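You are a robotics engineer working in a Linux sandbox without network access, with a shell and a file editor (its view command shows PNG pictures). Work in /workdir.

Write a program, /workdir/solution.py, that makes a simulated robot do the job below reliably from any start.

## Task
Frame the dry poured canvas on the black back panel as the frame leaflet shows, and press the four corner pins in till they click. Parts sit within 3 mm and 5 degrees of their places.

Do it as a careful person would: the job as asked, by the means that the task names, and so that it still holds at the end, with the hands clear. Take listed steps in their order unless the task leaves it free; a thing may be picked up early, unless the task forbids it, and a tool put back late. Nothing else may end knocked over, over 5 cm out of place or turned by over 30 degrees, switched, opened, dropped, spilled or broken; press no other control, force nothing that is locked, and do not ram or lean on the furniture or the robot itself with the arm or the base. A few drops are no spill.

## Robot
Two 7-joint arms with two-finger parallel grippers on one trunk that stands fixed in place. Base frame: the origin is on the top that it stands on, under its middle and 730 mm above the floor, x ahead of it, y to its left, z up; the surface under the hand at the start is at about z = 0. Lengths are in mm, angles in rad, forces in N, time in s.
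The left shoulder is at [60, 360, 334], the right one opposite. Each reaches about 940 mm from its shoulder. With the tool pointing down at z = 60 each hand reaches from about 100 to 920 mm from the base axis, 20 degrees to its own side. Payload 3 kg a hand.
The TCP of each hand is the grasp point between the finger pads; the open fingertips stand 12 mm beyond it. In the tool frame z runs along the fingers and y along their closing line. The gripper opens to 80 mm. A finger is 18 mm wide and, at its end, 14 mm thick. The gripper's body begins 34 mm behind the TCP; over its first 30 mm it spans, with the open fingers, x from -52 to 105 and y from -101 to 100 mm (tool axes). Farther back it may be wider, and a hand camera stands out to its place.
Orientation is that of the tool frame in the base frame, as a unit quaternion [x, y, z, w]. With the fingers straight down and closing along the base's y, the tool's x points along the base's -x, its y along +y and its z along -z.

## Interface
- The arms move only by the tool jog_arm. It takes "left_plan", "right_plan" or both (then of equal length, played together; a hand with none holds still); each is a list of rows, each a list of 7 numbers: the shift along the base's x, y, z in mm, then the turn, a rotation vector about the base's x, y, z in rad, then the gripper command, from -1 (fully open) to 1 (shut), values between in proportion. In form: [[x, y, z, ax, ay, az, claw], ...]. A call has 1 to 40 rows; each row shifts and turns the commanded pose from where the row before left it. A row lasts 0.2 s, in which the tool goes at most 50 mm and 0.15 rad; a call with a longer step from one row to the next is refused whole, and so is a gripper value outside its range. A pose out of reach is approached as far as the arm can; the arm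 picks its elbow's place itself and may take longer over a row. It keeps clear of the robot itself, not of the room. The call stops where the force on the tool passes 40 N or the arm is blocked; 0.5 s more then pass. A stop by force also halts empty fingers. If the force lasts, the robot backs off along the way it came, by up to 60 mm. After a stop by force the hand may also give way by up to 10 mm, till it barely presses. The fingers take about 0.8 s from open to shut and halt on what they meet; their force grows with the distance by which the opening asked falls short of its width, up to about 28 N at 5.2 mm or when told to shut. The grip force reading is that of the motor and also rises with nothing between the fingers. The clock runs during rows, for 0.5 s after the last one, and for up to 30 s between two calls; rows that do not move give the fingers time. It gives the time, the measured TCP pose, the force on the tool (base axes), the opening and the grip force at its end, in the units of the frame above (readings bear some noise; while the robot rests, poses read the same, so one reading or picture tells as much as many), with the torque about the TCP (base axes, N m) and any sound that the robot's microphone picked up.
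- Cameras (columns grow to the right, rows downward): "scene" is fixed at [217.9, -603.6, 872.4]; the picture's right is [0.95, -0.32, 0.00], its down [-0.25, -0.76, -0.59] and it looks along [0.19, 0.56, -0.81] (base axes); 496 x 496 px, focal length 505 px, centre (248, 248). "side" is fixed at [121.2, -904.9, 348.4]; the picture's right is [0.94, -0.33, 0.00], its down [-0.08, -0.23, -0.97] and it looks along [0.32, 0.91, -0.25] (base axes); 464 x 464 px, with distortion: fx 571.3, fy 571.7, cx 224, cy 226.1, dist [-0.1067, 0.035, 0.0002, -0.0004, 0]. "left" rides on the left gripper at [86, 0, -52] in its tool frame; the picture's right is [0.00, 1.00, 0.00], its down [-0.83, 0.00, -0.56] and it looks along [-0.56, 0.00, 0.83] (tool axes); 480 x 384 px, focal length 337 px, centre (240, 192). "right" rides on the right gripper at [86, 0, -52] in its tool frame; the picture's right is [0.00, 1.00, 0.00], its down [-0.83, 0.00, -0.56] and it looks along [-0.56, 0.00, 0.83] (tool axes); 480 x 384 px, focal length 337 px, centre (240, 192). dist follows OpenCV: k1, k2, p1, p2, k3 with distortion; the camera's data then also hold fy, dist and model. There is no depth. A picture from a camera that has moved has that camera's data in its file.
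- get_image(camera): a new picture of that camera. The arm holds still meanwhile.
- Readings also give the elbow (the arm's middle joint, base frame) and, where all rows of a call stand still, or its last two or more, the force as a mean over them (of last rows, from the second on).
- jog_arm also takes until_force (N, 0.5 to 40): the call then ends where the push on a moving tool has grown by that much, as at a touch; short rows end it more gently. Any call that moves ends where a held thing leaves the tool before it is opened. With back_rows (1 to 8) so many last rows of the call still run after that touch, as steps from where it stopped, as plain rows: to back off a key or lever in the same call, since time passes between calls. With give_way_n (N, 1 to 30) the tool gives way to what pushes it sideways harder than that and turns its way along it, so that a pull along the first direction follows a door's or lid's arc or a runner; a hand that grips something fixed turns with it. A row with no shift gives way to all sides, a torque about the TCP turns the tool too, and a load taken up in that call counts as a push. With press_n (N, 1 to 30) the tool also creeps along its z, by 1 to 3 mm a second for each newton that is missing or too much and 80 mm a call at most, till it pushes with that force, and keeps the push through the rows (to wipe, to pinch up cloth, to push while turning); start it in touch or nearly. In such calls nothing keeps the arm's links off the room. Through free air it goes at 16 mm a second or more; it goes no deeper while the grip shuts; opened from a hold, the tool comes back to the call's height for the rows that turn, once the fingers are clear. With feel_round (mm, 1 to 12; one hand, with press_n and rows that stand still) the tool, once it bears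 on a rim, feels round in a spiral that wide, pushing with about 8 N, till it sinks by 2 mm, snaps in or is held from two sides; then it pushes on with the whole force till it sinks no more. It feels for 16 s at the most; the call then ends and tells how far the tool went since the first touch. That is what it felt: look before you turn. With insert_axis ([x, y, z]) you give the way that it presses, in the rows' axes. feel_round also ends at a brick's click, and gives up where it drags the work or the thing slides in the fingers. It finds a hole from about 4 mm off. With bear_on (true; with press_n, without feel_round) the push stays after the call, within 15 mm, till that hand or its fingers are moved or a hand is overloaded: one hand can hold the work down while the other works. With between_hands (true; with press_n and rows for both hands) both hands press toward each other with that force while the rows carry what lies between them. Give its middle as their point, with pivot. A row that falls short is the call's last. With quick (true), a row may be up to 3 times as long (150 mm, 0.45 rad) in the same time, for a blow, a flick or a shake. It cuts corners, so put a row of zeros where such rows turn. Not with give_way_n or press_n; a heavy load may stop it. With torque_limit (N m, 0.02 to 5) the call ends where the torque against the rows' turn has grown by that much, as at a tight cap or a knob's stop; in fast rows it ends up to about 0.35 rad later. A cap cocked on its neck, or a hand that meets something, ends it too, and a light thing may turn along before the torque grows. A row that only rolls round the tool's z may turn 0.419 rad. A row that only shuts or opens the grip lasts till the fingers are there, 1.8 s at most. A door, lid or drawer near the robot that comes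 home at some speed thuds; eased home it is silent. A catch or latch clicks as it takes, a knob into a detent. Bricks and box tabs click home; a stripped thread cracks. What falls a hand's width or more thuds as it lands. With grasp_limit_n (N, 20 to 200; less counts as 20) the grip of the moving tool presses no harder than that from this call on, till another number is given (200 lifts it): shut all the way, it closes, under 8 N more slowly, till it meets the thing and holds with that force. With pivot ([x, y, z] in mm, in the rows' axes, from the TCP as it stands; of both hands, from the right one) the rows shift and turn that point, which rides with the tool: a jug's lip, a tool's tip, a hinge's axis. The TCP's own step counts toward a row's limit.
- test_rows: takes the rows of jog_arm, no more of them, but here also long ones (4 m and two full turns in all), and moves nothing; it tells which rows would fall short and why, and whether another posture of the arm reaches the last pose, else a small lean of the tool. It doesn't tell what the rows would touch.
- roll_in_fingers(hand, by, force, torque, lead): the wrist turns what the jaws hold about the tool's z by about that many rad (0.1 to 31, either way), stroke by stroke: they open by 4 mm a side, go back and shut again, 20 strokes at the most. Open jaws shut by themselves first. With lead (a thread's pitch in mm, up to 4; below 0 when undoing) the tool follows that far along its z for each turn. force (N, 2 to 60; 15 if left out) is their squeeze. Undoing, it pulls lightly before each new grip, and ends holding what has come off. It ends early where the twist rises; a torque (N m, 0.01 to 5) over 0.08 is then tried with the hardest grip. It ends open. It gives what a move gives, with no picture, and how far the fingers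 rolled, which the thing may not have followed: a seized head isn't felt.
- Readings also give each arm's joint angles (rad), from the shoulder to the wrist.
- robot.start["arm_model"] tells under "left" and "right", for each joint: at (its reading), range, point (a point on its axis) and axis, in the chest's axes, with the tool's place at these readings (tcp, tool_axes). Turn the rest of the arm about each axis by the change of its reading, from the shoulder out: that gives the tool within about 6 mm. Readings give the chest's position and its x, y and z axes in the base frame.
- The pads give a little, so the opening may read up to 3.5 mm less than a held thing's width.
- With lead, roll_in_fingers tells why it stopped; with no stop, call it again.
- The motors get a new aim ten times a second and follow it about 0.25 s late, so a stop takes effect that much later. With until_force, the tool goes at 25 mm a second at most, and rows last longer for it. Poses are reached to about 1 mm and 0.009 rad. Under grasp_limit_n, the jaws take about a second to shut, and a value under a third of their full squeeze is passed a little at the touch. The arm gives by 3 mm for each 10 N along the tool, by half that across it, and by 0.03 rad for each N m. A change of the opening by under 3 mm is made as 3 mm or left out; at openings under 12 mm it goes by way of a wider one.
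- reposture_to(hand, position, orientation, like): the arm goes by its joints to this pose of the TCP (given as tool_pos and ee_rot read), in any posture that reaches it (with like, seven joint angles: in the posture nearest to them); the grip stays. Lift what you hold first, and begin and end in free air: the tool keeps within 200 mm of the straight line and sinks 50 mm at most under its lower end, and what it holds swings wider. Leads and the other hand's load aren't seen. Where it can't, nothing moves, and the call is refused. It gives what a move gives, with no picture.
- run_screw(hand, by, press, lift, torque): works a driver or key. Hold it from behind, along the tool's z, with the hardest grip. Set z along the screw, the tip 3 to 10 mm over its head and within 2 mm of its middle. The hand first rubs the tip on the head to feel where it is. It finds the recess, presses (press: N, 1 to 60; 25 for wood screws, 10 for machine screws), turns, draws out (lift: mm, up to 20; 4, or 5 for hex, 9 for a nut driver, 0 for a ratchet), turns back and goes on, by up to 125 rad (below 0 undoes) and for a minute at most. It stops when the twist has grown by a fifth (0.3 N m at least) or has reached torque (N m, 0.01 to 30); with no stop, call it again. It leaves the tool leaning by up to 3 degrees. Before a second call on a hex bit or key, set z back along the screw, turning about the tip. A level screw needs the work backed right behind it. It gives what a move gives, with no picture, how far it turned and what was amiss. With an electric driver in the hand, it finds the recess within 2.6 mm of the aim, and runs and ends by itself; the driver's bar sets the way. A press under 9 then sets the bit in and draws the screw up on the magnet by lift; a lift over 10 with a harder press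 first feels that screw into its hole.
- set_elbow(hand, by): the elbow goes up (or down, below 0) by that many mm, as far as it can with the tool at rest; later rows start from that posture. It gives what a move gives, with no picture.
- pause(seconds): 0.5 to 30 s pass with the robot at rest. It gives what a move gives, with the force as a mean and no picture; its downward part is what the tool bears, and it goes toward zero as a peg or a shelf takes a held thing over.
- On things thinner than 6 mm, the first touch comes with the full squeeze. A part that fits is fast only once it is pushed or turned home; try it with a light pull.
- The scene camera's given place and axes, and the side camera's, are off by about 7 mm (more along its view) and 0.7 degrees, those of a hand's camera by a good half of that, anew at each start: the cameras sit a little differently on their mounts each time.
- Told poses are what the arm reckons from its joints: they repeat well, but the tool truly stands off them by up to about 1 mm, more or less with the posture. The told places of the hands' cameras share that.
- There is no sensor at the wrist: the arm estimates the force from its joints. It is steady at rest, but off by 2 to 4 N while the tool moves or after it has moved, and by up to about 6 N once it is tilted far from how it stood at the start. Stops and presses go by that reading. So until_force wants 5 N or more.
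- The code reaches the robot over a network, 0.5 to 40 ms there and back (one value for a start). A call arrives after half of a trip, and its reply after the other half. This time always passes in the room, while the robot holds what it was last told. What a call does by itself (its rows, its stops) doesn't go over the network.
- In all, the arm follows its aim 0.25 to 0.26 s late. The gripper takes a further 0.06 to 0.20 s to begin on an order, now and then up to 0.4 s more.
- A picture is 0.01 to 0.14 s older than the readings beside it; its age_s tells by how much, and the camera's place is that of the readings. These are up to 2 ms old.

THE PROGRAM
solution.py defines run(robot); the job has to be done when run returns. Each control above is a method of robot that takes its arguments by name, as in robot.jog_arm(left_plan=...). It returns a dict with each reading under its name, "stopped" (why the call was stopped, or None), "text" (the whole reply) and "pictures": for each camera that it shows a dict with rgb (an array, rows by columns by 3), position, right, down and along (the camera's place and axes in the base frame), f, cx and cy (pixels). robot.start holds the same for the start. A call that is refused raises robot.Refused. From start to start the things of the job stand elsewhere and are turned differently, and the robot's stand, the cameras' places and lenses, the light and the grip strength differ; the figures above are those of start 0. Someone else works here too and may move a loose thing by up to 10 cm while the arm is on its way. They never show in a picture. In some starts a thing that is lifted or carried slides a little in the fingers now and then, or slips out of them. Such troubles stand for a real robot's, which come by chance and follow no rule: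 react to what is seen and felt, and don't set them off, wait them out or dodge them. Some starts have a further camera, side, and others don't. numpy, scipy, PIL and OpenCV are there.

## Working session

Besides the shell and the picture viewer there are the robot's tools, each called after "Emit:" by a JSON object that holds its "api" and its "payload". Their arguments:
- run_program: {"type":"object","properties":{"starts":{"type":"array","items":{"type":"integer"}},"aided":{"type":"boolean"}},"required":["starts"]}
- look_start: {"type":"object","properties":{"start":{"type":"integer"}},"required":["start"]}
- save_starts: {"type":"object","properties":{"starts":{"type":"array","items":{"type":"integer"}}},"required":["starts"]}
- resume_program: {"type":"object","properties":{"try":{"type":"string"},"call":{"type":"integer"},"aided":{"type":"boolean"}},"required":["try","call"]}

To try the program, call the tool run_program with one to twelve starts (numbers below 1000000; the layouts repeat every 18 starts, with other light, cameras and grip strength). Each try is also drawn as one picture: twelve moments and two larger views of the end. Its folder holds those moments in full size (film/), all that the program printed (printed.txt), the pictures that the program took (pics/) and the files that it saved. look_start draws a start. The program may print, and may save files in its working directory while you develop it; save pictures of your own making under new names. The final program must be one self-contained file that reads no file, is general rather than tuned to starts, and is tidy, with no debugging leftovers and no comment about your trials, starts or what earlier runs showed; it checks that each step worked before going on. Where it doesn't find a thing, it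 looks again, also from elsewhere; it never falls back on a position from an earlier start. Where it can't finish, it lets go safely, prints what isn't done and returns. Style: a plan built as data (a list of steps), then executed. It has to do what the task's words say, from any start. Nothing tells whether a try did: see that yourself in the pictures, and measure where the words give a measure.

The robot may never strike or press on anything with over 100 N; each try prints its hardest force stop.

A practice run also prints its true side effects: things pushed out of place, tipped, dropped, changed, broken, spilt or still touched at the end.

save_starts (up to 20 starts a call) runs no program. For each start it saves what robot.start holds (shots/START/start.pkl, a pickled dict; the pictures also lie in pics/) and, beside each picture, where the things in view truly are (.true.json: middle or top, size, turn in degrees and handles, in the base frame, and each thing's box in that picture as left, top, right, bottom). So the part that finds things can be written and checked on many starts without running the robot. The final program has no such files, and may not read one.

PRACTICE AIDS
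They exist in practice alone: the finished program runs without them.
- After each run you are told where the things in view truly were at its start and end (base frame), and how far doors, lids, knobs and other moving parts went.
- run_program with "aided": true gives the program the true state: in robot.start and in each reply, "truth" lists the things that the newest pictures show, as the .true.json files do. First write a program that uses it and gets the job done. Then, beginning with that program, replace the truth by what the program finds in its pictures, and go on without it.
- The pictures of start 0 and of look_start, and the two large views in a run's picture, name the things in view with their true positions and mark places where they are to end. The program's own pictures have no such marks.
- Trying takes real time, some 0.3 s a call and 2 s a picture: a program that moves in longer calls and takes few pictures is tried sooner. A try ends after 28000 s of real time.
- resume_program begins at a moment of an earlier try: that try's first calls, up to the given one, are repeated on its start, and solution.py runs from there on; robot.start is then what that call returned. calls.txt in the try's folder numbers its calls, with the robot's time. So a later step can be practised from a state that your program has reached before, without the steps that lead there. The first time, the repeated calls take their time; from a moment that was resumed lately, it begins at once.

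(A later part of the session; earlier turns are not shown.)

```bash
cd /workdir && cat src/e_arm.py src/f_room.py
```

```text
# ---------------------------------------------------------------------------------------------
# The arms.
# ---------------------------------------------------------------------------------------------

class Trouble(Exception):
    """Something did not go as planned."""


class Stuck(Exception):
    """There is no use in trying again."""


class Chain:
    """An arm's joints: where a posture puts them, and which upright posture gives a tool pose."""

    def __init__(self, model, chest):
        self.points, self.axes = np.array(model["point"]) + chest, unit(np.array(model["axis"]))
        self.at, self.sense = np.array(model["at"]), model["axis"][0][2]
        self.low, self.high = np.array(model["range"]).T + [[0.09], [-0.09]]
        self.tool = pose(np.array(model["tool_axes"]).T, np.add(model["tcp"], chest))
        self.shoulder = self.points[0]

    def forward(self, angles):
        """The tool's poses, the joints' points and their axes for many postures."""
        R, place = np.tile(np.eye(3), (len(angles), 1, 1)), np.zeros((len(angles), 3))
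        points, axes = [], []
        for point, axis, angle in zip(self.points, self.axes, (angles - self.at).T[..., None, None]):
            points.append(R @ point + place)
            axes.append(R @ axis)
            K = np.cross(np.eye(3), axis)
            R = R @ (np.eye(3) + np.sin(angle) * K + (1 - np.cos(angle)) * (K @ K))
            place = points[-1] - R @ point
        return poses_of(R, place) @ self.tool, np.stack(points, 1), np.stack(axes, 1)

    def upright_guesses(self, poses):
        away = poses[:, :3, 3] - 200 * poses[:, :3, 2] - self.shoulder
        angles = np.tile([0, 0.3, 0, 2.2, 0, 0.7, 0], (len(poses), 1))
        angles[:, 0] = self.sense * np.arctan2(away[:, 1], away[:, 0])
        middle = (self.low[6] + self.high[6]) / 2
        roll = angles[:, 0] - self.sense * tool_yaws(poses)
        angles[:, 6] = middle + np.radians(wrapped(np.degrees(roll - middle)))
        return angles

    def solve(self, poses, like=None):
        """Postures for many tool poses, with the elbow up or like a given one, and which of them
        reach their pose."""
        angles = self.upright_guesses(poses) if like is None else np.tile(like, (len(poses), 1))
        first, keep = angles.copy(), np.array([0, 0, 25.0, 0, 0, 0, 0])
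        for _ in range(24):
            tools, points, axes = self.forward(angles)
            spin = Rotation.from_matrix(poses[:, :3, :3] @ tools[:, :3, :3].transpose(0, 2, 1)).as_rotvec()
            error = np.c_[poses[:, :3, 3] - tools[:, :3, 3], 200 * spin]
            slopes = np.concatenate([np.cross(axes, tools[:, None, :3, 3] - points), 200 * axes], 2)
            excess = angles - np.clip(angles, self.low, self.high)
            bound = 1e6 * (excess != 0)
            normal = slopes @ slopes.transpose(0, 2, 1) + (bound + keep + 30)[:, None] * np.eye(7)
            pull = slopes @ error[..., None] - (bound * excess + keep * (angles - first))[..., None]
            step = np.linalg.solve(normal, pull)[..., 0]
            angles += step / np.maximum(abs(step).max(1, keepdims=True) / 0.35, 1)
        plain = abs(angles - first)[:, [2, 4]] < np.c_[np.full(len(poses), 0.4), 0.7 + 2 * angles[:, 5].clip(0, 0.7)]
        return angles, plain.all(1) & (abs(error).max(1) < 0.7) & (abs(excess).max(1) < 0.01)


def poses_of(rotations, places):
    T = np.tile(np.eye(4), (len(rotations), 1, 1))
    T[:, :3, :3], T[:, :3, 3] = rotations, places
    return T


def tool_yaws(poses):
    """How far tool poses are turned about the vertical once their lean is taken out (rad)."""
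    along = poses[:, :3, 2]
    lean = unit(np.cross(-UP, along)) * np.arccos(np.clip(-along[:, 2:], -1, 1))
    back = -Rotation.from_rotvec(-lean).apply(np.array(poses[:, :3, 0]))
    return np.arctan2(back[:, 1], back[:, 0])


def tool_pose(place, yaw=0.0, pitch=0.0):
    """At yaw 0 the camera is on the robot's side of the fingers; pitch leans the hand off it."""
    return shift(*place) @ turn("z", yaw) @ turn("y", pitch) @ DOWN


def looking_at(target, distance, yaw, pitch):
    """The tool pose that has the target in the middle of its camera's picture."""
    T = tool_pose(target, yaw, pitch)
    return T @ shift(*-CAMERA_PLACE - distance * turn("y", -CAMERA_LEAN)[:3, 2])


class Arm:
    """One arm with its gripper and camera. Aim is the pose it was last told to hold, goal the one it
    last travelled to, and shunned are the goals at which something went wrong."""

    def __init__(self, robot, readings, name, side):
        self.robot, self.readings, self.name, self.side = robot, readings, name, side
        self.chain = Chain(readings["arm_model"][name], np.array(readings["chest position"]))
        self.rest = tool_pose((480, 400 * side, 600))
        self.lens, self.aim, self.gap = Lens(), self.T, FULL_OPENING
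        self.load, self.hold = None, None
        self.goal, self.shunned = self.aim, []

    def reading(self, key):
        return np.array(self.readings[f"{self.name}_{key}"], float)

    @property
    def T(self):
        return pose(Rotation.from_quat(self.reading("ee_rot")).as_matrix(), self.reading("tool_pos"))

    @property
    def opening(self):
        return float(self.reading("gripper_width"))

    @property
    def boxes(self):
        """The room that the arm and its hand take up."""
        _, (points,), (axes,) = self.chain.forward(self.reading("joint angles")[None])
        shoulder, elbow, wrist = points[[1, 3, 4]]
        links = [beam(shoulder, elbow, 65), beam(elbow, wrist, 70), beam(*wrist + 55 * np.outer(BOTH, axes[5]), 58)]
        return links + placed(self.T, HAND_BOXES + finger_boxes(self.opening, self.opening))

    @property
    def parked(self):
        return np.linalg.norm(step_between(self.aim, self.rest)) < 10

    def look(self):
        picture = self.robot.get_image(camera=self.name)["pictures"][self.name]
        return View(picture, self.lens, finger_blinds(self.T, self.opening))

    def move(self, *poses, speed=35, **options):
        return drive({self: poses}, speed, **options)

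    def touch(self, goal, force, speed=2):
        """Moves towards the goal till something pushes back. Tells whether something did."""
        return self.move(goal, speed=speed, until_force=force)

    def set_gap(self, gap):
        self.gap = gap
        self.move(*[self.aim] * 3, exact=False)

    def verdict(self, *poses):
        """What the robot says of going through these poses."""
        return self.robot.test_rows(**{f"{self.name}_plan": rows_through({self: poses}, 150, 0.6)[self]})["text"]

    def reaches(self, goal):
        """Whether the robot has a posture for this pose."""
        text = self.verdict(goal)
        return "fall short" not in text or "another posture" in text

    def swing(self, poses, angles):
        """Goes by its joints to the last of the poses, in the posture nearest to these angles, or
        else through all of them by rows. Tells whether either could be done."""
        place, rotation = poses[-1][:3, 3], Rotation.from_matrix(poses[-1][:3, :3])
        try:
            reply = self.robot.reposture_to(hand=self.name, position=place.tolist(), like=angles.tolist(),
                                            orientation=rotation.as_quat().tolist())
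        except self.robot.Refused:
            poses = poses[::-2][::-1]
            return "fall short" not in self.verdict(*poses) and not self.move(*poses, speed=15)
        self.readings.update(reply)
        self.aim = self.T
        if reply["stopped"]:
            raise Trouble(f"the {self.name} arm stopped short ({reply['stopped']})")
        return True


MOST_ROWS = 40


def rows_through(paths, speed, spin=0.13):
    """Rows that take each arm through its poses, in step, at so many mm and rad a row."""
    rows, last = {arm: [] for arm in paths}, [arm.aim for arm in paths]
    for poses in zip(*paths.values()):
        steps = np.array([step_between(A, B) for A, B in zip(last, poses)])
        count = int((np.linalg.norm(steps.reshape(-1, 2, 3), axis=2) / (speed, spin)).max()) + 1
        for arm, step in zip(paths, steps):
            rows[arm] += [[*(step / count).tolist(), 1 - 2 * arm.gap / FULL_OPENING]] * count
        last = poses
    return rows


def as_far_as(start, rows, place):
    """The pose on the way of some rows that is nearest to a place."""
    steps = np.repeat(np.array(rows)[:, :6] / 10, 10, 0)
    return min(itertools.accumulate(steps, stepped, initial=start), key=lambda T: math.dist(T[:3, 3], place))


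def drive(paths, speed, exact=True, **options):
    """Takes one arm or both through their poses. Tells whether a touch that was asked for ended
    the move; any other stop is trouble, and so is falling short of an exact move."""
    rows, first = rows_through(paths, speed, min(0.13, 0.01 * max(speed, 1.5))), next(iter(paths))
    for k in range(0, len(rows[first]), MOST_ROWS):
        reply = first.robot.jog_arm(**{f"{arm.name}_plan": rows[arm][k:k + MOST_ROWS] for arm in paths}, **options)
        first.readings.update(reply)
        if reply["stopped"]:
            break
    touched = "as much as was asked" in (reply["stopped"] or "")
    misses = {arm: step_between(poses[-1], arm.T) for arm, poses in paths.items()}
    short = exact and any(np.linalg.norm(miss[:3]) > 8 or np.linalg.norm(miss[3:]) > 0.08 for miss in misses.values())
    for arm, miss in misses.items():
        if touched:
            arm.aim = as_far_as(arm.aim, rows[arm], arm.T[:3, 3])
        elif reply["stopped"] or short or "press_n" in options:
            arm.aim = arm.T
        else:
            free = not options and np.linalg.norm(miss[:3]) < 1.5 and arm.gap > 0
            arm.aim = stepped(paths[arm][-1], 0.2 * free * miss)
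    if not touched and (reply["stopped"] or short):
        raise Trouble(f"the {first.name} arm stopped short ({reply['stopped'] or 'out of reach'})")
    return touched


# ---------------------------------------------------------------------------------------------
# Keeping clear of things.
# ---------------------------------------------------------------------------------------------

class Relief:
    """The height of whatever stands on the table, on a grid of 1 mm."""

    CORNER, CELLS = np.array([-100, -750]), np.array([850, 1550])

    def __init__(self, boxes, under=None):
        self.heights = under.heights.copy() if under else np.zeros(self.CELLS, np.float32)
        self.wider = {0: self.heights}
        for B, half in boxes:
            reach = abs(B[:2, :3]) @ half
            (x0, y0), (x1, y1) = self.cells(B[:2, 3] - reach), self.cells(B[:2, 3] + reach) + 1
            x, y = np.ogrid[x0:x1, y0:y1]
            x, y = x + (self.CORNER[0] - B[0, 3]), y + (self.CORNER[1] - B[1, 3])
            top, bottom = np.inf, -np.inf
            for (a, b, c), h in zip(B[:3, :3].T, half):
                c = math.copysign(max(abs(c), 1e-6), c)
                middle = -(a * x + b * y) / c
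                top, bottom = np.minimum(top, middle + h / abs(c)), np.maximum(bottom, middle - h / abs(c))
            window = self.heights[x0:x1, y0:y1]
            window[:] = np.maximum(window, np.where(top >= bottom, top + B[2, 3], 0))

    def cells(self, points):
        return np.clip(np.rint(points[..., :2] - self.CORNER), 0, self.CELLS - 1).astype(np.intp)

    def widened(self, margin):
        """The heights with everything made wider by the margin (below 0: narrower)."""
        if margin not in self.wider:
            step = min(margin, 4)
            disc = np.hypot(*np.ogrid[-abs(step):abs(step) + 1, -abs(step):abs(step) + 1]) <= abs(step) + 0.3
            spread = cv2.dilate if margin > 0 else cv2.erode
            self.wider[margin] = spread(self.widened(margin - step), disc.astype(np.uint8))
        return self.wider[margin]

    def under(self, points, margin=0):
        return self.widened(margin)[tuple(np.moveaxis(self.cells(points), -1, 0))]

    def headroom(self, clouds, *margins):
        """How far each cloud of points stays above everything, widened by each of the margins."""
        cells = self.cells(clouds)
        cells = cells[..., 0] * self.CELLS[1] + cells[..., 1]
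        return [(clouds[..., 2] - self.widened(margin).ravel()[cells]).min(-1) for margin in margins]


def clouds_at(poses, points):
    return points @ poses[:, :3, :3].transpose(0, 2, 1) + poses[:, None, :3, 3]


HAND_SKIN = skin(HAND_BOXES, 14)
OPEN_HAND_SKIN = np.concatenate([HAND_SKIN, skin(finger_boxes(0, FULL_OPENING), 12)])
UNDERSIDE = np.concatenate([[-UP], circle(8)[0], unit(circle(8)[0] - UP)])


def link_clouds(chain, angles):
    """Points under the wrist and the forearm in many postures."""
    _, points, axes = chain.forward(angles)
    wrist, forearm, across = points[:, 4], points[:, 3] - points[:, 4], axes[:, 5]
    centres = [wrist + 60 * s * across for s in (-1, 0, 1)] + [wrist + k * forearm for k in (0.5, 0.8, 1)]
    centres += [wrist + 0.25 * forearm + 45 * s * across for s in BOTH]
    return (np.stack(centres, 1)[:, :, None] + 58 * UNDERSIDE).reshape(len(angles), -1, 3)


def tightness(relief, clouds, least, comfortable):
    """What it costs to be so near to things, given two (sideways, downward) margins in mm."""
    near, far = relief.headroom(clouds, least[0], comfortable[0])
    return np.where(near < least[1], np.inf, ramp(near, comfortable[1], least[1]) + ramp(far, least[1], -2))


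def off_column(clouds, column):
    """How far clouds of points stay out of the room that the robot keeps free round a column."""
    return (np.linalg.norm(clouds[..., :2] - column, axis=2) - np.where(clouds[..., 2] < 165, 97, 75)).min(1)


def reach_cost(arm, poses, relief):
    """What it costs the arm to hold these poses; infinite where it cannot, or its links touch."""
    angles, reached = arm.chain.solve(poses)
    slack = np.minimum(angles - arm.chain.low, arm.chain.high - angles)[:, [3, 5, 6]].min(1)
    links, hand = link_clouds(arm.chain, angles), clouds_at(poses, HAND_SKIN[::3])
    own, other = arm.chain.shoulder[:2], arm.chain.shoulder[:2] * (1, -1)
    off_columns = np.min([off_column(hand, own), off_column(hand, other), off_column(links, other)], 0)
    cost = ramp(slack, 0.15, 0) + 1.5 * ramp(off_columns, 28, 0) + tightness(relief, links, (4, 4), (20, 20))
    cost += 2 * ramp(angles[:, 3], 1.2, 0.5) + ramp(-arm.side * poses[:, 1, 3], 0, 500)
    cost += ramp(abs(angles[:, 5]), 0.3, 0.05) + 3 * ramp(np.linalg.norm(links[..., :2], axis=2).min(1), 120, 50)
    mishaps = sum((abs(poses - T)[:, :3, :3].max((1, 2)) < 0.3) * (abs(poses - T)[:, :2, 3].max(1) < 30)
                  for T in arm.shunned)
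    cost += 1.5 * mishaps ** 2
    return np.where(reached & (off_columns > 0), cost, np.inf)


LIFTS = np.array([(0, 0), (25, 0), (50, 0), (80, 0), (80, 40), (120, 0), (120, 60), (170, 0), (170, 70),
                  (230, 0), (230, 80), (300, 0), (300, 100)])


def lifted(T):
    """A pose raised by each of the lifts, and moved away from the robot by some of them."""
    return np.array([shift(out, 0, up) @ T for up, out in LIFTS])


def route(arm, goal, relief, refused):
    """The way to a goal: the pose to rise to, and the swings from there to above the goal, each as
    the poses that it passes and the posture that it ends in. They end in no refused pose."""
    points = OPEN_HAND_SKIN
    if arm.load:
        points = np.concatenate([points, apply(arm.hold, arm.load.shape.skin)])
    starts, ends = lifted(arm.aim), lifted(goal)
    firsts, can_start = arm.chain.solve(starts, arm.reading("joint angles"))
    lasts, can_end = arm.chain.solve(ends)
    firsts[0], can_start[0] = arm.reading("joint angles"), True
    for T in refused:
        can_end &= np.linalg.norm(ends[:, :3, 3] - T[:3, 3], axis=1) > 35
    for poses, possible in ((starts, can_start), (ends, can_end)):
        room = np.minimum(*relief.headroom(clouds_at(poses, points), 1, 12))
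        possible &= room >= min(20, room[possible].max(initial=-np.inf))
    options = []
    for i, k in sorted(itertools.product(np.flatnonzero(can_start), np.flatnonzero(can_end)), key=lambda pair: LIFTS[list(pair)].sum()):
        postures = np.linspace(firsts[i], lasts[k], 4 + int(abs(lasts[k] - firsts[i]).max() / 0.08))
        tools = arm.chain.forward(postures)[0]
        room = min(relief.headroom(cloud, 12)[0].min() for cloud in (clouds_at(tools, points), link_clouds(arm.chain, postures)))
        options.append((room, starts[i], ends[k], postures, tools))
        if room >= 18:
            break
    if not options or max(option[0] for option in options) < 0:
        raise Trouble(f"the {arm.name} arm has no clear way")
    _, start, end, postures, tools = max(options, key=lambda option: option[0])
    stops = np.linspace(0, len(postures) - 1, 2 + int(abs(postures[-1] - postures[0])[:6].max() / 0.9)).astype(int)
    tools[-1] = end
    return start, [(tools[i + 1:k + 1], postures[k]) for i, k in zip(stops, stops[1:])]
```

```bash
cd /workdir && cat src/g_shop.py src/h_grips.py
```

```text
# ---------------------------------------------------------------------------------------------
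# The workshop: the arms, what is known of the bench, and looking about.
# ---------------------------------------------------------------------------------------------

class Shop:
    def __init__(self, robot):
        self.robot, self.readings = robot, dict(robot.start)
        self.arms = [Arm(robot, self.readings, name, side) for name, side in (("right", -1), ("left", 1))]
        self.right, self.left = self.arms
        self.bench, self.scenery, self.parts, self.lost = None, [], [], []
        self.ground = Relief([box((0, 750), (-750, 800), (0, 120)), box((480, 750), (-750, 800), (0, 270))])

    def furnish(self, leaflet_boxes):
        """Builds the relief of all that stays where it is."""
        columns = [b for arm in self.arms for b in placed(shift(*arm.chain.shoulder[:2]), COLUMN)]
        self.scenery = placed(self.bench, FIXTURES + PEG_BOXES) + leaflet_boxes + columns + MAST
        self.ground = Relief(self.scenery + placed(self.bench, LAUNDRY + WALLS))

    def boxes(self, *but):
        """The boxes of the parts that no hand holds, but for some."""
        skipped = [*but, *(arm.load for arm in self.arms)]
        return [b for part in self.parts if part not in skipped for b in part.boxes]

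    def relief(self, *but):
        return Relief(self.boxes(*but), self.ground)

    def other(self, arm):
        return self.left if arm is self.right else self.right

    def room_for(self, arm):
        """The relief that an arm has to keep clear of, with the other one if that is at work."""
        return Relief([] if self.other(arm).parked else self.other(arm).boxes, self.relief())

    def go(self, arm, goal):
        self.make_way(arm)
        self.travel(arm, goal)

    def make_way(self, arm):
        if not self.other(arm).load:
            self.park(self.other(arm))

    def travel(self, arm, goal):
        arm.goal, speed, refused = goal, 15 if arm.load else 35, []
        for _ in range(3):
            start, swings = route(arm, goal, self.room_for(arm), refused)
            arm.move(start, speed=speed)
            if all(arm.swing(poses, angles) for poses, angles in swings):
                return arm.move(goal, speed=speed)
            refused.append(swings[-1][0][-1])
        raise Trouble(f"the {arm.name} arm finds no way")

    def within_reach(self, arm, goal):
        """Whether a hand can be taken to a pose, the other one being out of the way."""
        self.make_way(arm)
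        return arm.reaches(goal)

    def park(self, arm):
        if not arm.parked:
            self.travel(arm, arm.rest)

    def look(self, arm, T):
        self.go(arm, T)
        return arm.look()

    def nearer_arm(self, place):
        return min(self.arms, key=lambda arm: np.linalg.norm(place - arm.chain.shoulder))

    def arm_at_work(self):
        return max(self.arms, key=lambda arm: math.dist(arm.aim[:3, 3], arm.rest[:3, 3]))

    def forget(self, part):
        self.parts.remove(part)
        self.lost.append(part)

    def free_seats(self, shape):
        """The seats for a shape that no part has taken. A pin's seat goes by the rail that it is in."""
        seats = self.bench @ np.array(SEATS[shape])
        for rail in self.parts:
            if shape is PIN and rail.shape is UPPER_RAIL and rail.seated:
                for hole in apply(rail.T, [(-90, 0, 0), (90, 0, 0)]):
                    nearest = np.linalg.norm(seats[:, :3, 3] - hole, axis=1).argmin()
                    seats[nearest, :2, 3] += 0.7 * (hole - seats[nearest, :3, 3])[:2]
        taken = [part.place for part in self.parts if part.shape is shape and part.seated]
        return [S for S in seats if all(math.dist(S[:3, 3], place) > 20 for place in taken)]

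    def frame_before(self, shape):
        """The boxes that the parts will fill which go in before this shape."""
        earlier = itertools.takewhile(lambda other: other is not shape, SEATS)
        return [b for other in earlier for S in SEATS[other] for b in placed(self.bench @ S, other.boxes)]

    def missing(self, shapes):
        return sum(len(SEATS[shape]) for shape in shapes) - sum(part.shape in shapes for part in self.parts)

    def sight_parts(self, views, levels=(0,)):
        """Adds whatever the views show of the parts that are missing."""
        for lookalikes, level in itertools.product(LOOKALIKES, levels):
            shapes = [shape for shape in lookalikes if self.missing([shape])]
            if shapes:
                boxes = self.scenery + placed(self.bench, LAUNDRY) + self.boxes()
                found = sighted(shapes, self.missing(shapes), views, self.bench, boxes, self.relief(), self.parts, level)
                for score, part in found:
                    if score > SURE and self.missing([part.shape]):
                        self.parts.append(part)


SURE = 0.55
LOOKALIKES = [[CANVAS], RAILS, [SPACER], [PIN]]
OVERVIEWS = [(330, 20), (330, -160), (330, 180), (440, 0)]
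PANEL_VIEWS = [(50, 20), (0, -5), (0, 34), (-100, 10)]


def survey(shop):
    """Finds the panel, the leaflet and the loose parts, and how the hands' cameras are mounted."""
    for x, y in OVERVIEWS:
        overview = shop.look(shop.right, looking_at((x, y, 0), 440, 0, CAMERA_LEAN))
        shop.bench = find_panel(overview)
        if shop.bench is not None:
            break
    else:
        raise Trouble("the back panel is not in sight")
    shop.furnish(placed(shop.bench, BEYOND_BOARD))
    of_panel, of_leaflet, of_board = [], [], [overview]
    for arm in shop.arms:
        middle = apply(shop.bench, (0, 0, PANEL_TOP))
        of_panel += [shop.look(arm, looking_at(middle, 240, yaw * arm.side, pitch)) for yaw, pitch in PANEL_VIEWS]
        of_leaflet.append(shop.look(arm, tool_pose(apply(shop.bench, (40, 70 * arm.side, 320)))))
        of_board += [shop.look(arm, looking_at(apply(shop.bench, (0, y * arm.side, 0)), 345, -90 * arm.side, 34))
                     for y in (100, 230, 355)]
    bench, agreement = calibrate(of_panel, shop.bench)
    if agreement < 0.4:
        raise Trouble("the pictures of the back panel do not agree")
    shop.bench = fit(BOARD, bench, of_board, (0, 0, 0, 0, 0, 1), placed(bench, PANEL.boxes))[1]
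    leaflet = find_leaflet(of_leaflet, shop.bench)
    shop.furnish(placed(shop.bench, BEYOND_BOARD) if leaflet is None else placed(leaflet, LEAFLET.boxes))
    shop.sight_parts(of_board + of_leaflet)


# ---------------------------------------------------------------------------------------------
# Choosing how to take a part and how to set it down. Costs are about 1 for each thing that is
# awkward, and infinite for what cannot be done.
# ---------------------------------------------------------------------------------------------

DIRECT, BY_THE_TABLE, BY_THE_OTHER_HAND = 0.0, 4.0, 8.0
LEAST_GAP, RELEASE_GAP = 2.5, 3.5
BATCH = 400


class Grips:
    """Ways to take a shape, as tool poses in its frame. Each row is a pose, the point that it
    grips, a cost, the detour that the part then makes to its seat, and by how many degrees the
    fingers may come askew."""

    def __init__(self, shape, rows):
        rows = [row for row in rows if not inside(apply(inverse(row[0]), shape.skin), HAND_BOXES, 3).any()]
        self.square, self.detours = np.array([row[0] for row in rows]), np.array([row[3] for row in rows])
        ways = [(shift(*point) @ turn("x", skew) @ shift(*-point) @ G, k, cost + abs(skew) / 12, abs(skew))
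                for k, (G, point, cost, _, most) in enumerate(rows) for skew in range(-most, most + 1, 10)]
        self.poses, self.rows, self.costs, self.skews = map(np.array, zip(*ways))
        self.widths = widths_across(shape, self.poses)


def widths_across(shape, grips):
    """How far the fingers must be open to come to these poses on a shape."""
    x, y, z = np.moveaxis(clouds_at(np.linalg.inv(grips), shape.skin), -1, 0)
    return 2 * (abs(y) * ((abs(x) < 11) & (z < FINGERTIP))).max(1)


def tips_at(frame, lean, depth):
    """The tool pose that leans in a frame with z up, with the fingers' lowest corner so deep."""
    corner = np.array([-9 * np.sign(lean), 0, FINGERTIP])
    return frame @ shift(z=-depth) @ turn("y", lean) @ DOWN @ shift(*-corner)


def in_own_view(points):
    """Which points of the tool's frame the hand's camera sees."""
    x, _, z = apply(turn("y", CAMERA_LEAN), points - CAMERA_PLACE).T
    return abs(x) < 0.53 * z


def bar_grips(shape, offsets, depths):
    """Across a bar, from above or from a side."""
    rows, length = [], shape.size[0]
    for roll, offset in itertools.product((0, 90, -90), sorted({s * x for x in offsets for s in BOTH})):
        points = apply(turn("x", -roll), shape.skin)
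        section = points[abs(points[:, 0] - offset) < 9]
        low, high = section.min(0), section.max(0)
        top = turn("x", roll) @ shift(offset, (low[1] + high[1]) / 2, high[2])
        for depth, flip, lean in itertools.product(depths, (0, 180), (-25, -18, -10, 0, 15, 30, 40)):
            G = tips_at(top @ turn("z", flip) @ shift(5 * np.sign(lean)), lean, depth)
            ends = apply(inverse(G), [(s * length / 2, 0, 0) for s in BOTH])
            cost = (lean / 35) ** 2 + (2.5 * offset / length) ** 2 + 0.7 * (not in_own_view(ends).any())
            detour = DIRECT
            if roll:
                leaves_room = offset * G[0, 0] > 0.22 * length and lean <= 0
                detour = BY_THE_OTHER_HAND + BY_THE_TABLE * (not leaves_room)
            rows.append((G, apply(top, (0, 0, -depth / 2)), cost + 0.5 * (depth < 12) + (depth < 6), detour, 40))
    return Grips(shape, rows)


LYING = turn("y", 83)


def pin_grips():
    """Round the head, round the shaft, or across the head's faces with the fingertips just short
    of the shaft. At a lean of 0 the fingers come from the pin's side, at 90 from beyond its head."""
    rows, head = [], 20 * UP
    for lean, flip in itertools.product((-55, -45, -35, -20, 0, 12, 24, 32, 39, 45, 52, 60, 70, 80, 90), (0, 180)):
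        frame = shift(*head) @ turn("y", 90 + lean) @ turn("z", flip)
        for x, z in ((0, 6.5), (0, 9), (0, 10.5), (-3.7, 7.9), (3.7, 7.9), (-5, 9), (5, 9)):
            cost = 0.1 * abs(x) + 0.15 * (z - 6.5)
            rows.append((frame @ shift(-x, 0, -z), head, cost, DIRECT if lean > 20 and not flip else BY_THE_TABLE, 20))
    for lean, flip, along in itertools.product((-25, -15, 0, 15, 30, 40), (0, 180), (5, -3, -10, -16)):
        G = tips_at(shift(z=along) @ inverse(LYING) @ turn("z", flip), lean, 3.2 + along / 8)
        rows.append((G, along * UP, 1 + (min(along, 0) / 11) ** 2, BY_THE_TABLE, 50))
    for lean, flip, aside in itertools.product(range(-48, 49, 12), (90, -90), (-5, 0, 5)):
        frame = shift(*head) @ turn("z", lean) @ turn("y", 90) @ turn("z", flip)
        rows.append((frame @ shift(aside, 0, -FINGERTIP - 3.6), head, 1.2 + abs(aside) / 8 + abs(lean) / 48, BY_THE_TABLE, 10))
    return Grips(PIN, rows)


GRIPS = {SPACER: bar_grips(SPACER, (0, 20, 37, 62, 69), (13, 8)), PIN: pin_grips(),
         LOWER_RAIL: bar_grips(LOWER_RAIL, (0, 24, 42, 60), (5, 7, 14)),
         UPPER_RAIL: bar_grips(UPPER_RAIL, (0, 24, 42, 60), (5, 7, 14))}

# How far above its seat a part first meets something, and from how far above it may be let go.
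FIRST_MEETS = {SPACER: PEG_HEIGHT, LOWER_RAIL: PEG_HEIGHT, UPPER_RAIL: 19.0, PIN: 40.0}
MOST_DROP = {SPACER: 3.0, LOWER_RAIL: 5.0, UPPER_RAIL: 5.0, PIN: 26.0}


def alike(shape, poses):
    """The poses, and all others in which a shape fills the same room."""
    spins = np.array([turn("z", a) for a in range(0, 360, 15 if shape is PIN else 90 if shape is CANVAS else 180)])
    return (np.array(poses)[:, None] @ spins).reshape(-1, 4, 4)


def ways_in(shape, seats):
    """The poses in which a part may be brought to the seats. A rail leans outwards about its
    underside, so that it is on its pegs before the inner finger comes down to the canvas."""
    if shape in RAILS:
        seats = [S @ shift(0, 0.4, -17) @ turn("x", lean) @ shift(z=17) for S in seats for lean in (3.5, 7, 11)]
    return alike(shape, seats)


def finger_clouds(poses, widths, gap):
    points = skin(finger_boxes(0, 2 * gap), 5)
    sides = np.repeat(BOTH, len(points) // 2)[:, None] * [0, 0.5, 0]
    return clouds_at(poses, points + np.reshape(widths, (-1, 1, 1)) * sides)


def summed(costs, *stages):
    """Adds to the costs what each stage gives for the indices of the cases that are still open."""
    costs = np.array(costs, float)
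    for stage in stages:
        hopeful = np.flatnonzero(np.isfinite(costs))
        for k in range(0, len(hopeful), BATCH):
            costs[hopeful[k:k + BATCH]] += stage(hopeful[k:k + BATCH])
    return costs


def lean_costs(poses):
    return np.where(poses[:, 2, 2] < -0.25, 0.5 * (1 + poses[:, 2, 2]), np.inf)


def hand_costs(arms, poses, relief, costs=0.0):
    """Adds what it costs each arm to bring its hand to these poses, the fingers aside."""
    costs = summed(costs + lean_costs(poses),
                   lambda k: tightness(relief, clouds_at(poses[k], HAND_SKIN), (2, 1.5), (10, 10)))
    return np.array([summed(costs, lambda k: reach_cost(arm, poses[k], relief)) for arm in arms])


def pick_costs(arms, poses, widths, relief):
    """What it costs each arm to put its fingers round a part at these tool poses."""
    def fingers(k):
        near, far = relief.headroom(finger_clouds(poses[k], widths[k], LEAST_GAP), 1, 4)
        return np.where(near < 0.7, np.inf, 0.7 * ramp(near, 2, 0.7) + ramp(far, 0.7, -2))

    return hand_costs(arms, poses, relief, summed(lean_costs(poses), fingers))


def landings(arms, shape, grips, targets, relief, most_drop):
    """For each arm, grip and target pose of a part, the cost of letting it go there; and for each
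    grip and target, how far above the target the hand has to stay."""
    poses = (targets[None] @ grips[:, None]).reshape(-1, 4, 4)
    widths = np.repeat(widths_across(shape, grips), len(targets))

    def needed(k):
        return np.maximum(0.7 - relief.headroom(finger_clouds(poses[k], widths[k], RELEASE_GAP), 1)[0],
                          4 - relief.headroom(clouds_at(poses[k], HAND_SKIN), 3)[0]).clip(0)

    drops = summed(np.where(np.isfinite(lean_costs(poses)), 0, np.inf), needed)
    poses[:, 2, 3] += np.minimum(drops, most_drop)
    costs = hand_costs(arms, poses, relief, np.where(drops > most_drop, np.inf, (drops / most_drop) ** 2))
    return costs.reshape(len(arms), len(grips), -1), drops.reshape(len(grips), -1)


Pick = collections.namedtuple("Pick", "cost part arm grip square width detour")


def picks_for(arms, part, seats, relief, most=np.inf):
    """Yields different ways to take a part that is to go to one of the seats, cheapest first."""
    grips, spins = GRIPS[part.shape], np.eye(4)[None]
    if part.shape is PIN:
        spins = alike(PIN, spins) if part.T[2, 2] > 0.9 else np.array([turn("z", a) for a in (0, -10, 10)])
    poses = (spins[:, None] @ grips.poses).reshape(-1, 4, 4)
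    rows, widths, skews, own_costs = (np.tile(a, len(spins)) for a in (grips.rows, grips.widths, grips.skews, grips.costs))
    if any(math.dist(S[:3, 3], part.place) < 12 for S in seats):
        own_costs = np.where(skews, np.inf, own_costs)
    detours = np.maximum(grips.detours[rows], BY_THE_TABLE * ((skews > 10) | (not len(seats))))
    least = own_costs + detours
    order = np.argsort(least)[:(least < most).sum()]
    costs, detours = np.full((len(arms), len(poses)), np.inf), np.tile(detours, (len(arms), 1))
    hands, spent = clouds_at(poses, np.array([(0, 0, -150), (100, 0, -60)])), np.zeros(costs.shape, bool)
    seating = {}
    for first in range(0, len(order), BATCH):
        batch, rest = order[first:first + BATCH], order[first + BATCH:]
        costs[:, batch] = pick_costs(arms, part.T @ poses[batch], widths[batch], relief) + own_costs[batch]
        direct = batch[np.isfinite(costs[:, batch].min(0)) & (detours[0, batch] == DIRECT)]
        new = sorted(set(rows[direct]) - set(seating))
        if new:
            onward, _ = landings(arms, part.shape, grips.square[new], ways_in(part.shape, seats), relief, MOST_DROP[part.shape])
            seating.update(zip(new, np.minimum(onward.min(2), BY_THE_TABLE).T))
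        for k in direct:
            detours[:, k] = seating[rows[k]]
        costs[:, batch] += detours[:, batch]
        costs[spent] = np.inf
        while costs.min() < least[rest].min(initial=most):
            a, k = np.unravel_index(costs.argmin(), costs.shape)
            square = spins[k // len(grips.rows)] @ grips.square[rows[k]]
            yield Pick(costs[a, k], part, arms[a], poses[k], square, widths[k], detours[a, k])
            spent[a] |= abs(hands - hands[k]).max((1, 2)) < 15
            costs[spent] = np.inf


def pick_cost(arms, part, seats, relief, most):
    """The cost of the best way to take a part, or the most that matters."""
    return next((pick.cost for pick in picks_for(arms, part, seats, relief, most)), most)
```

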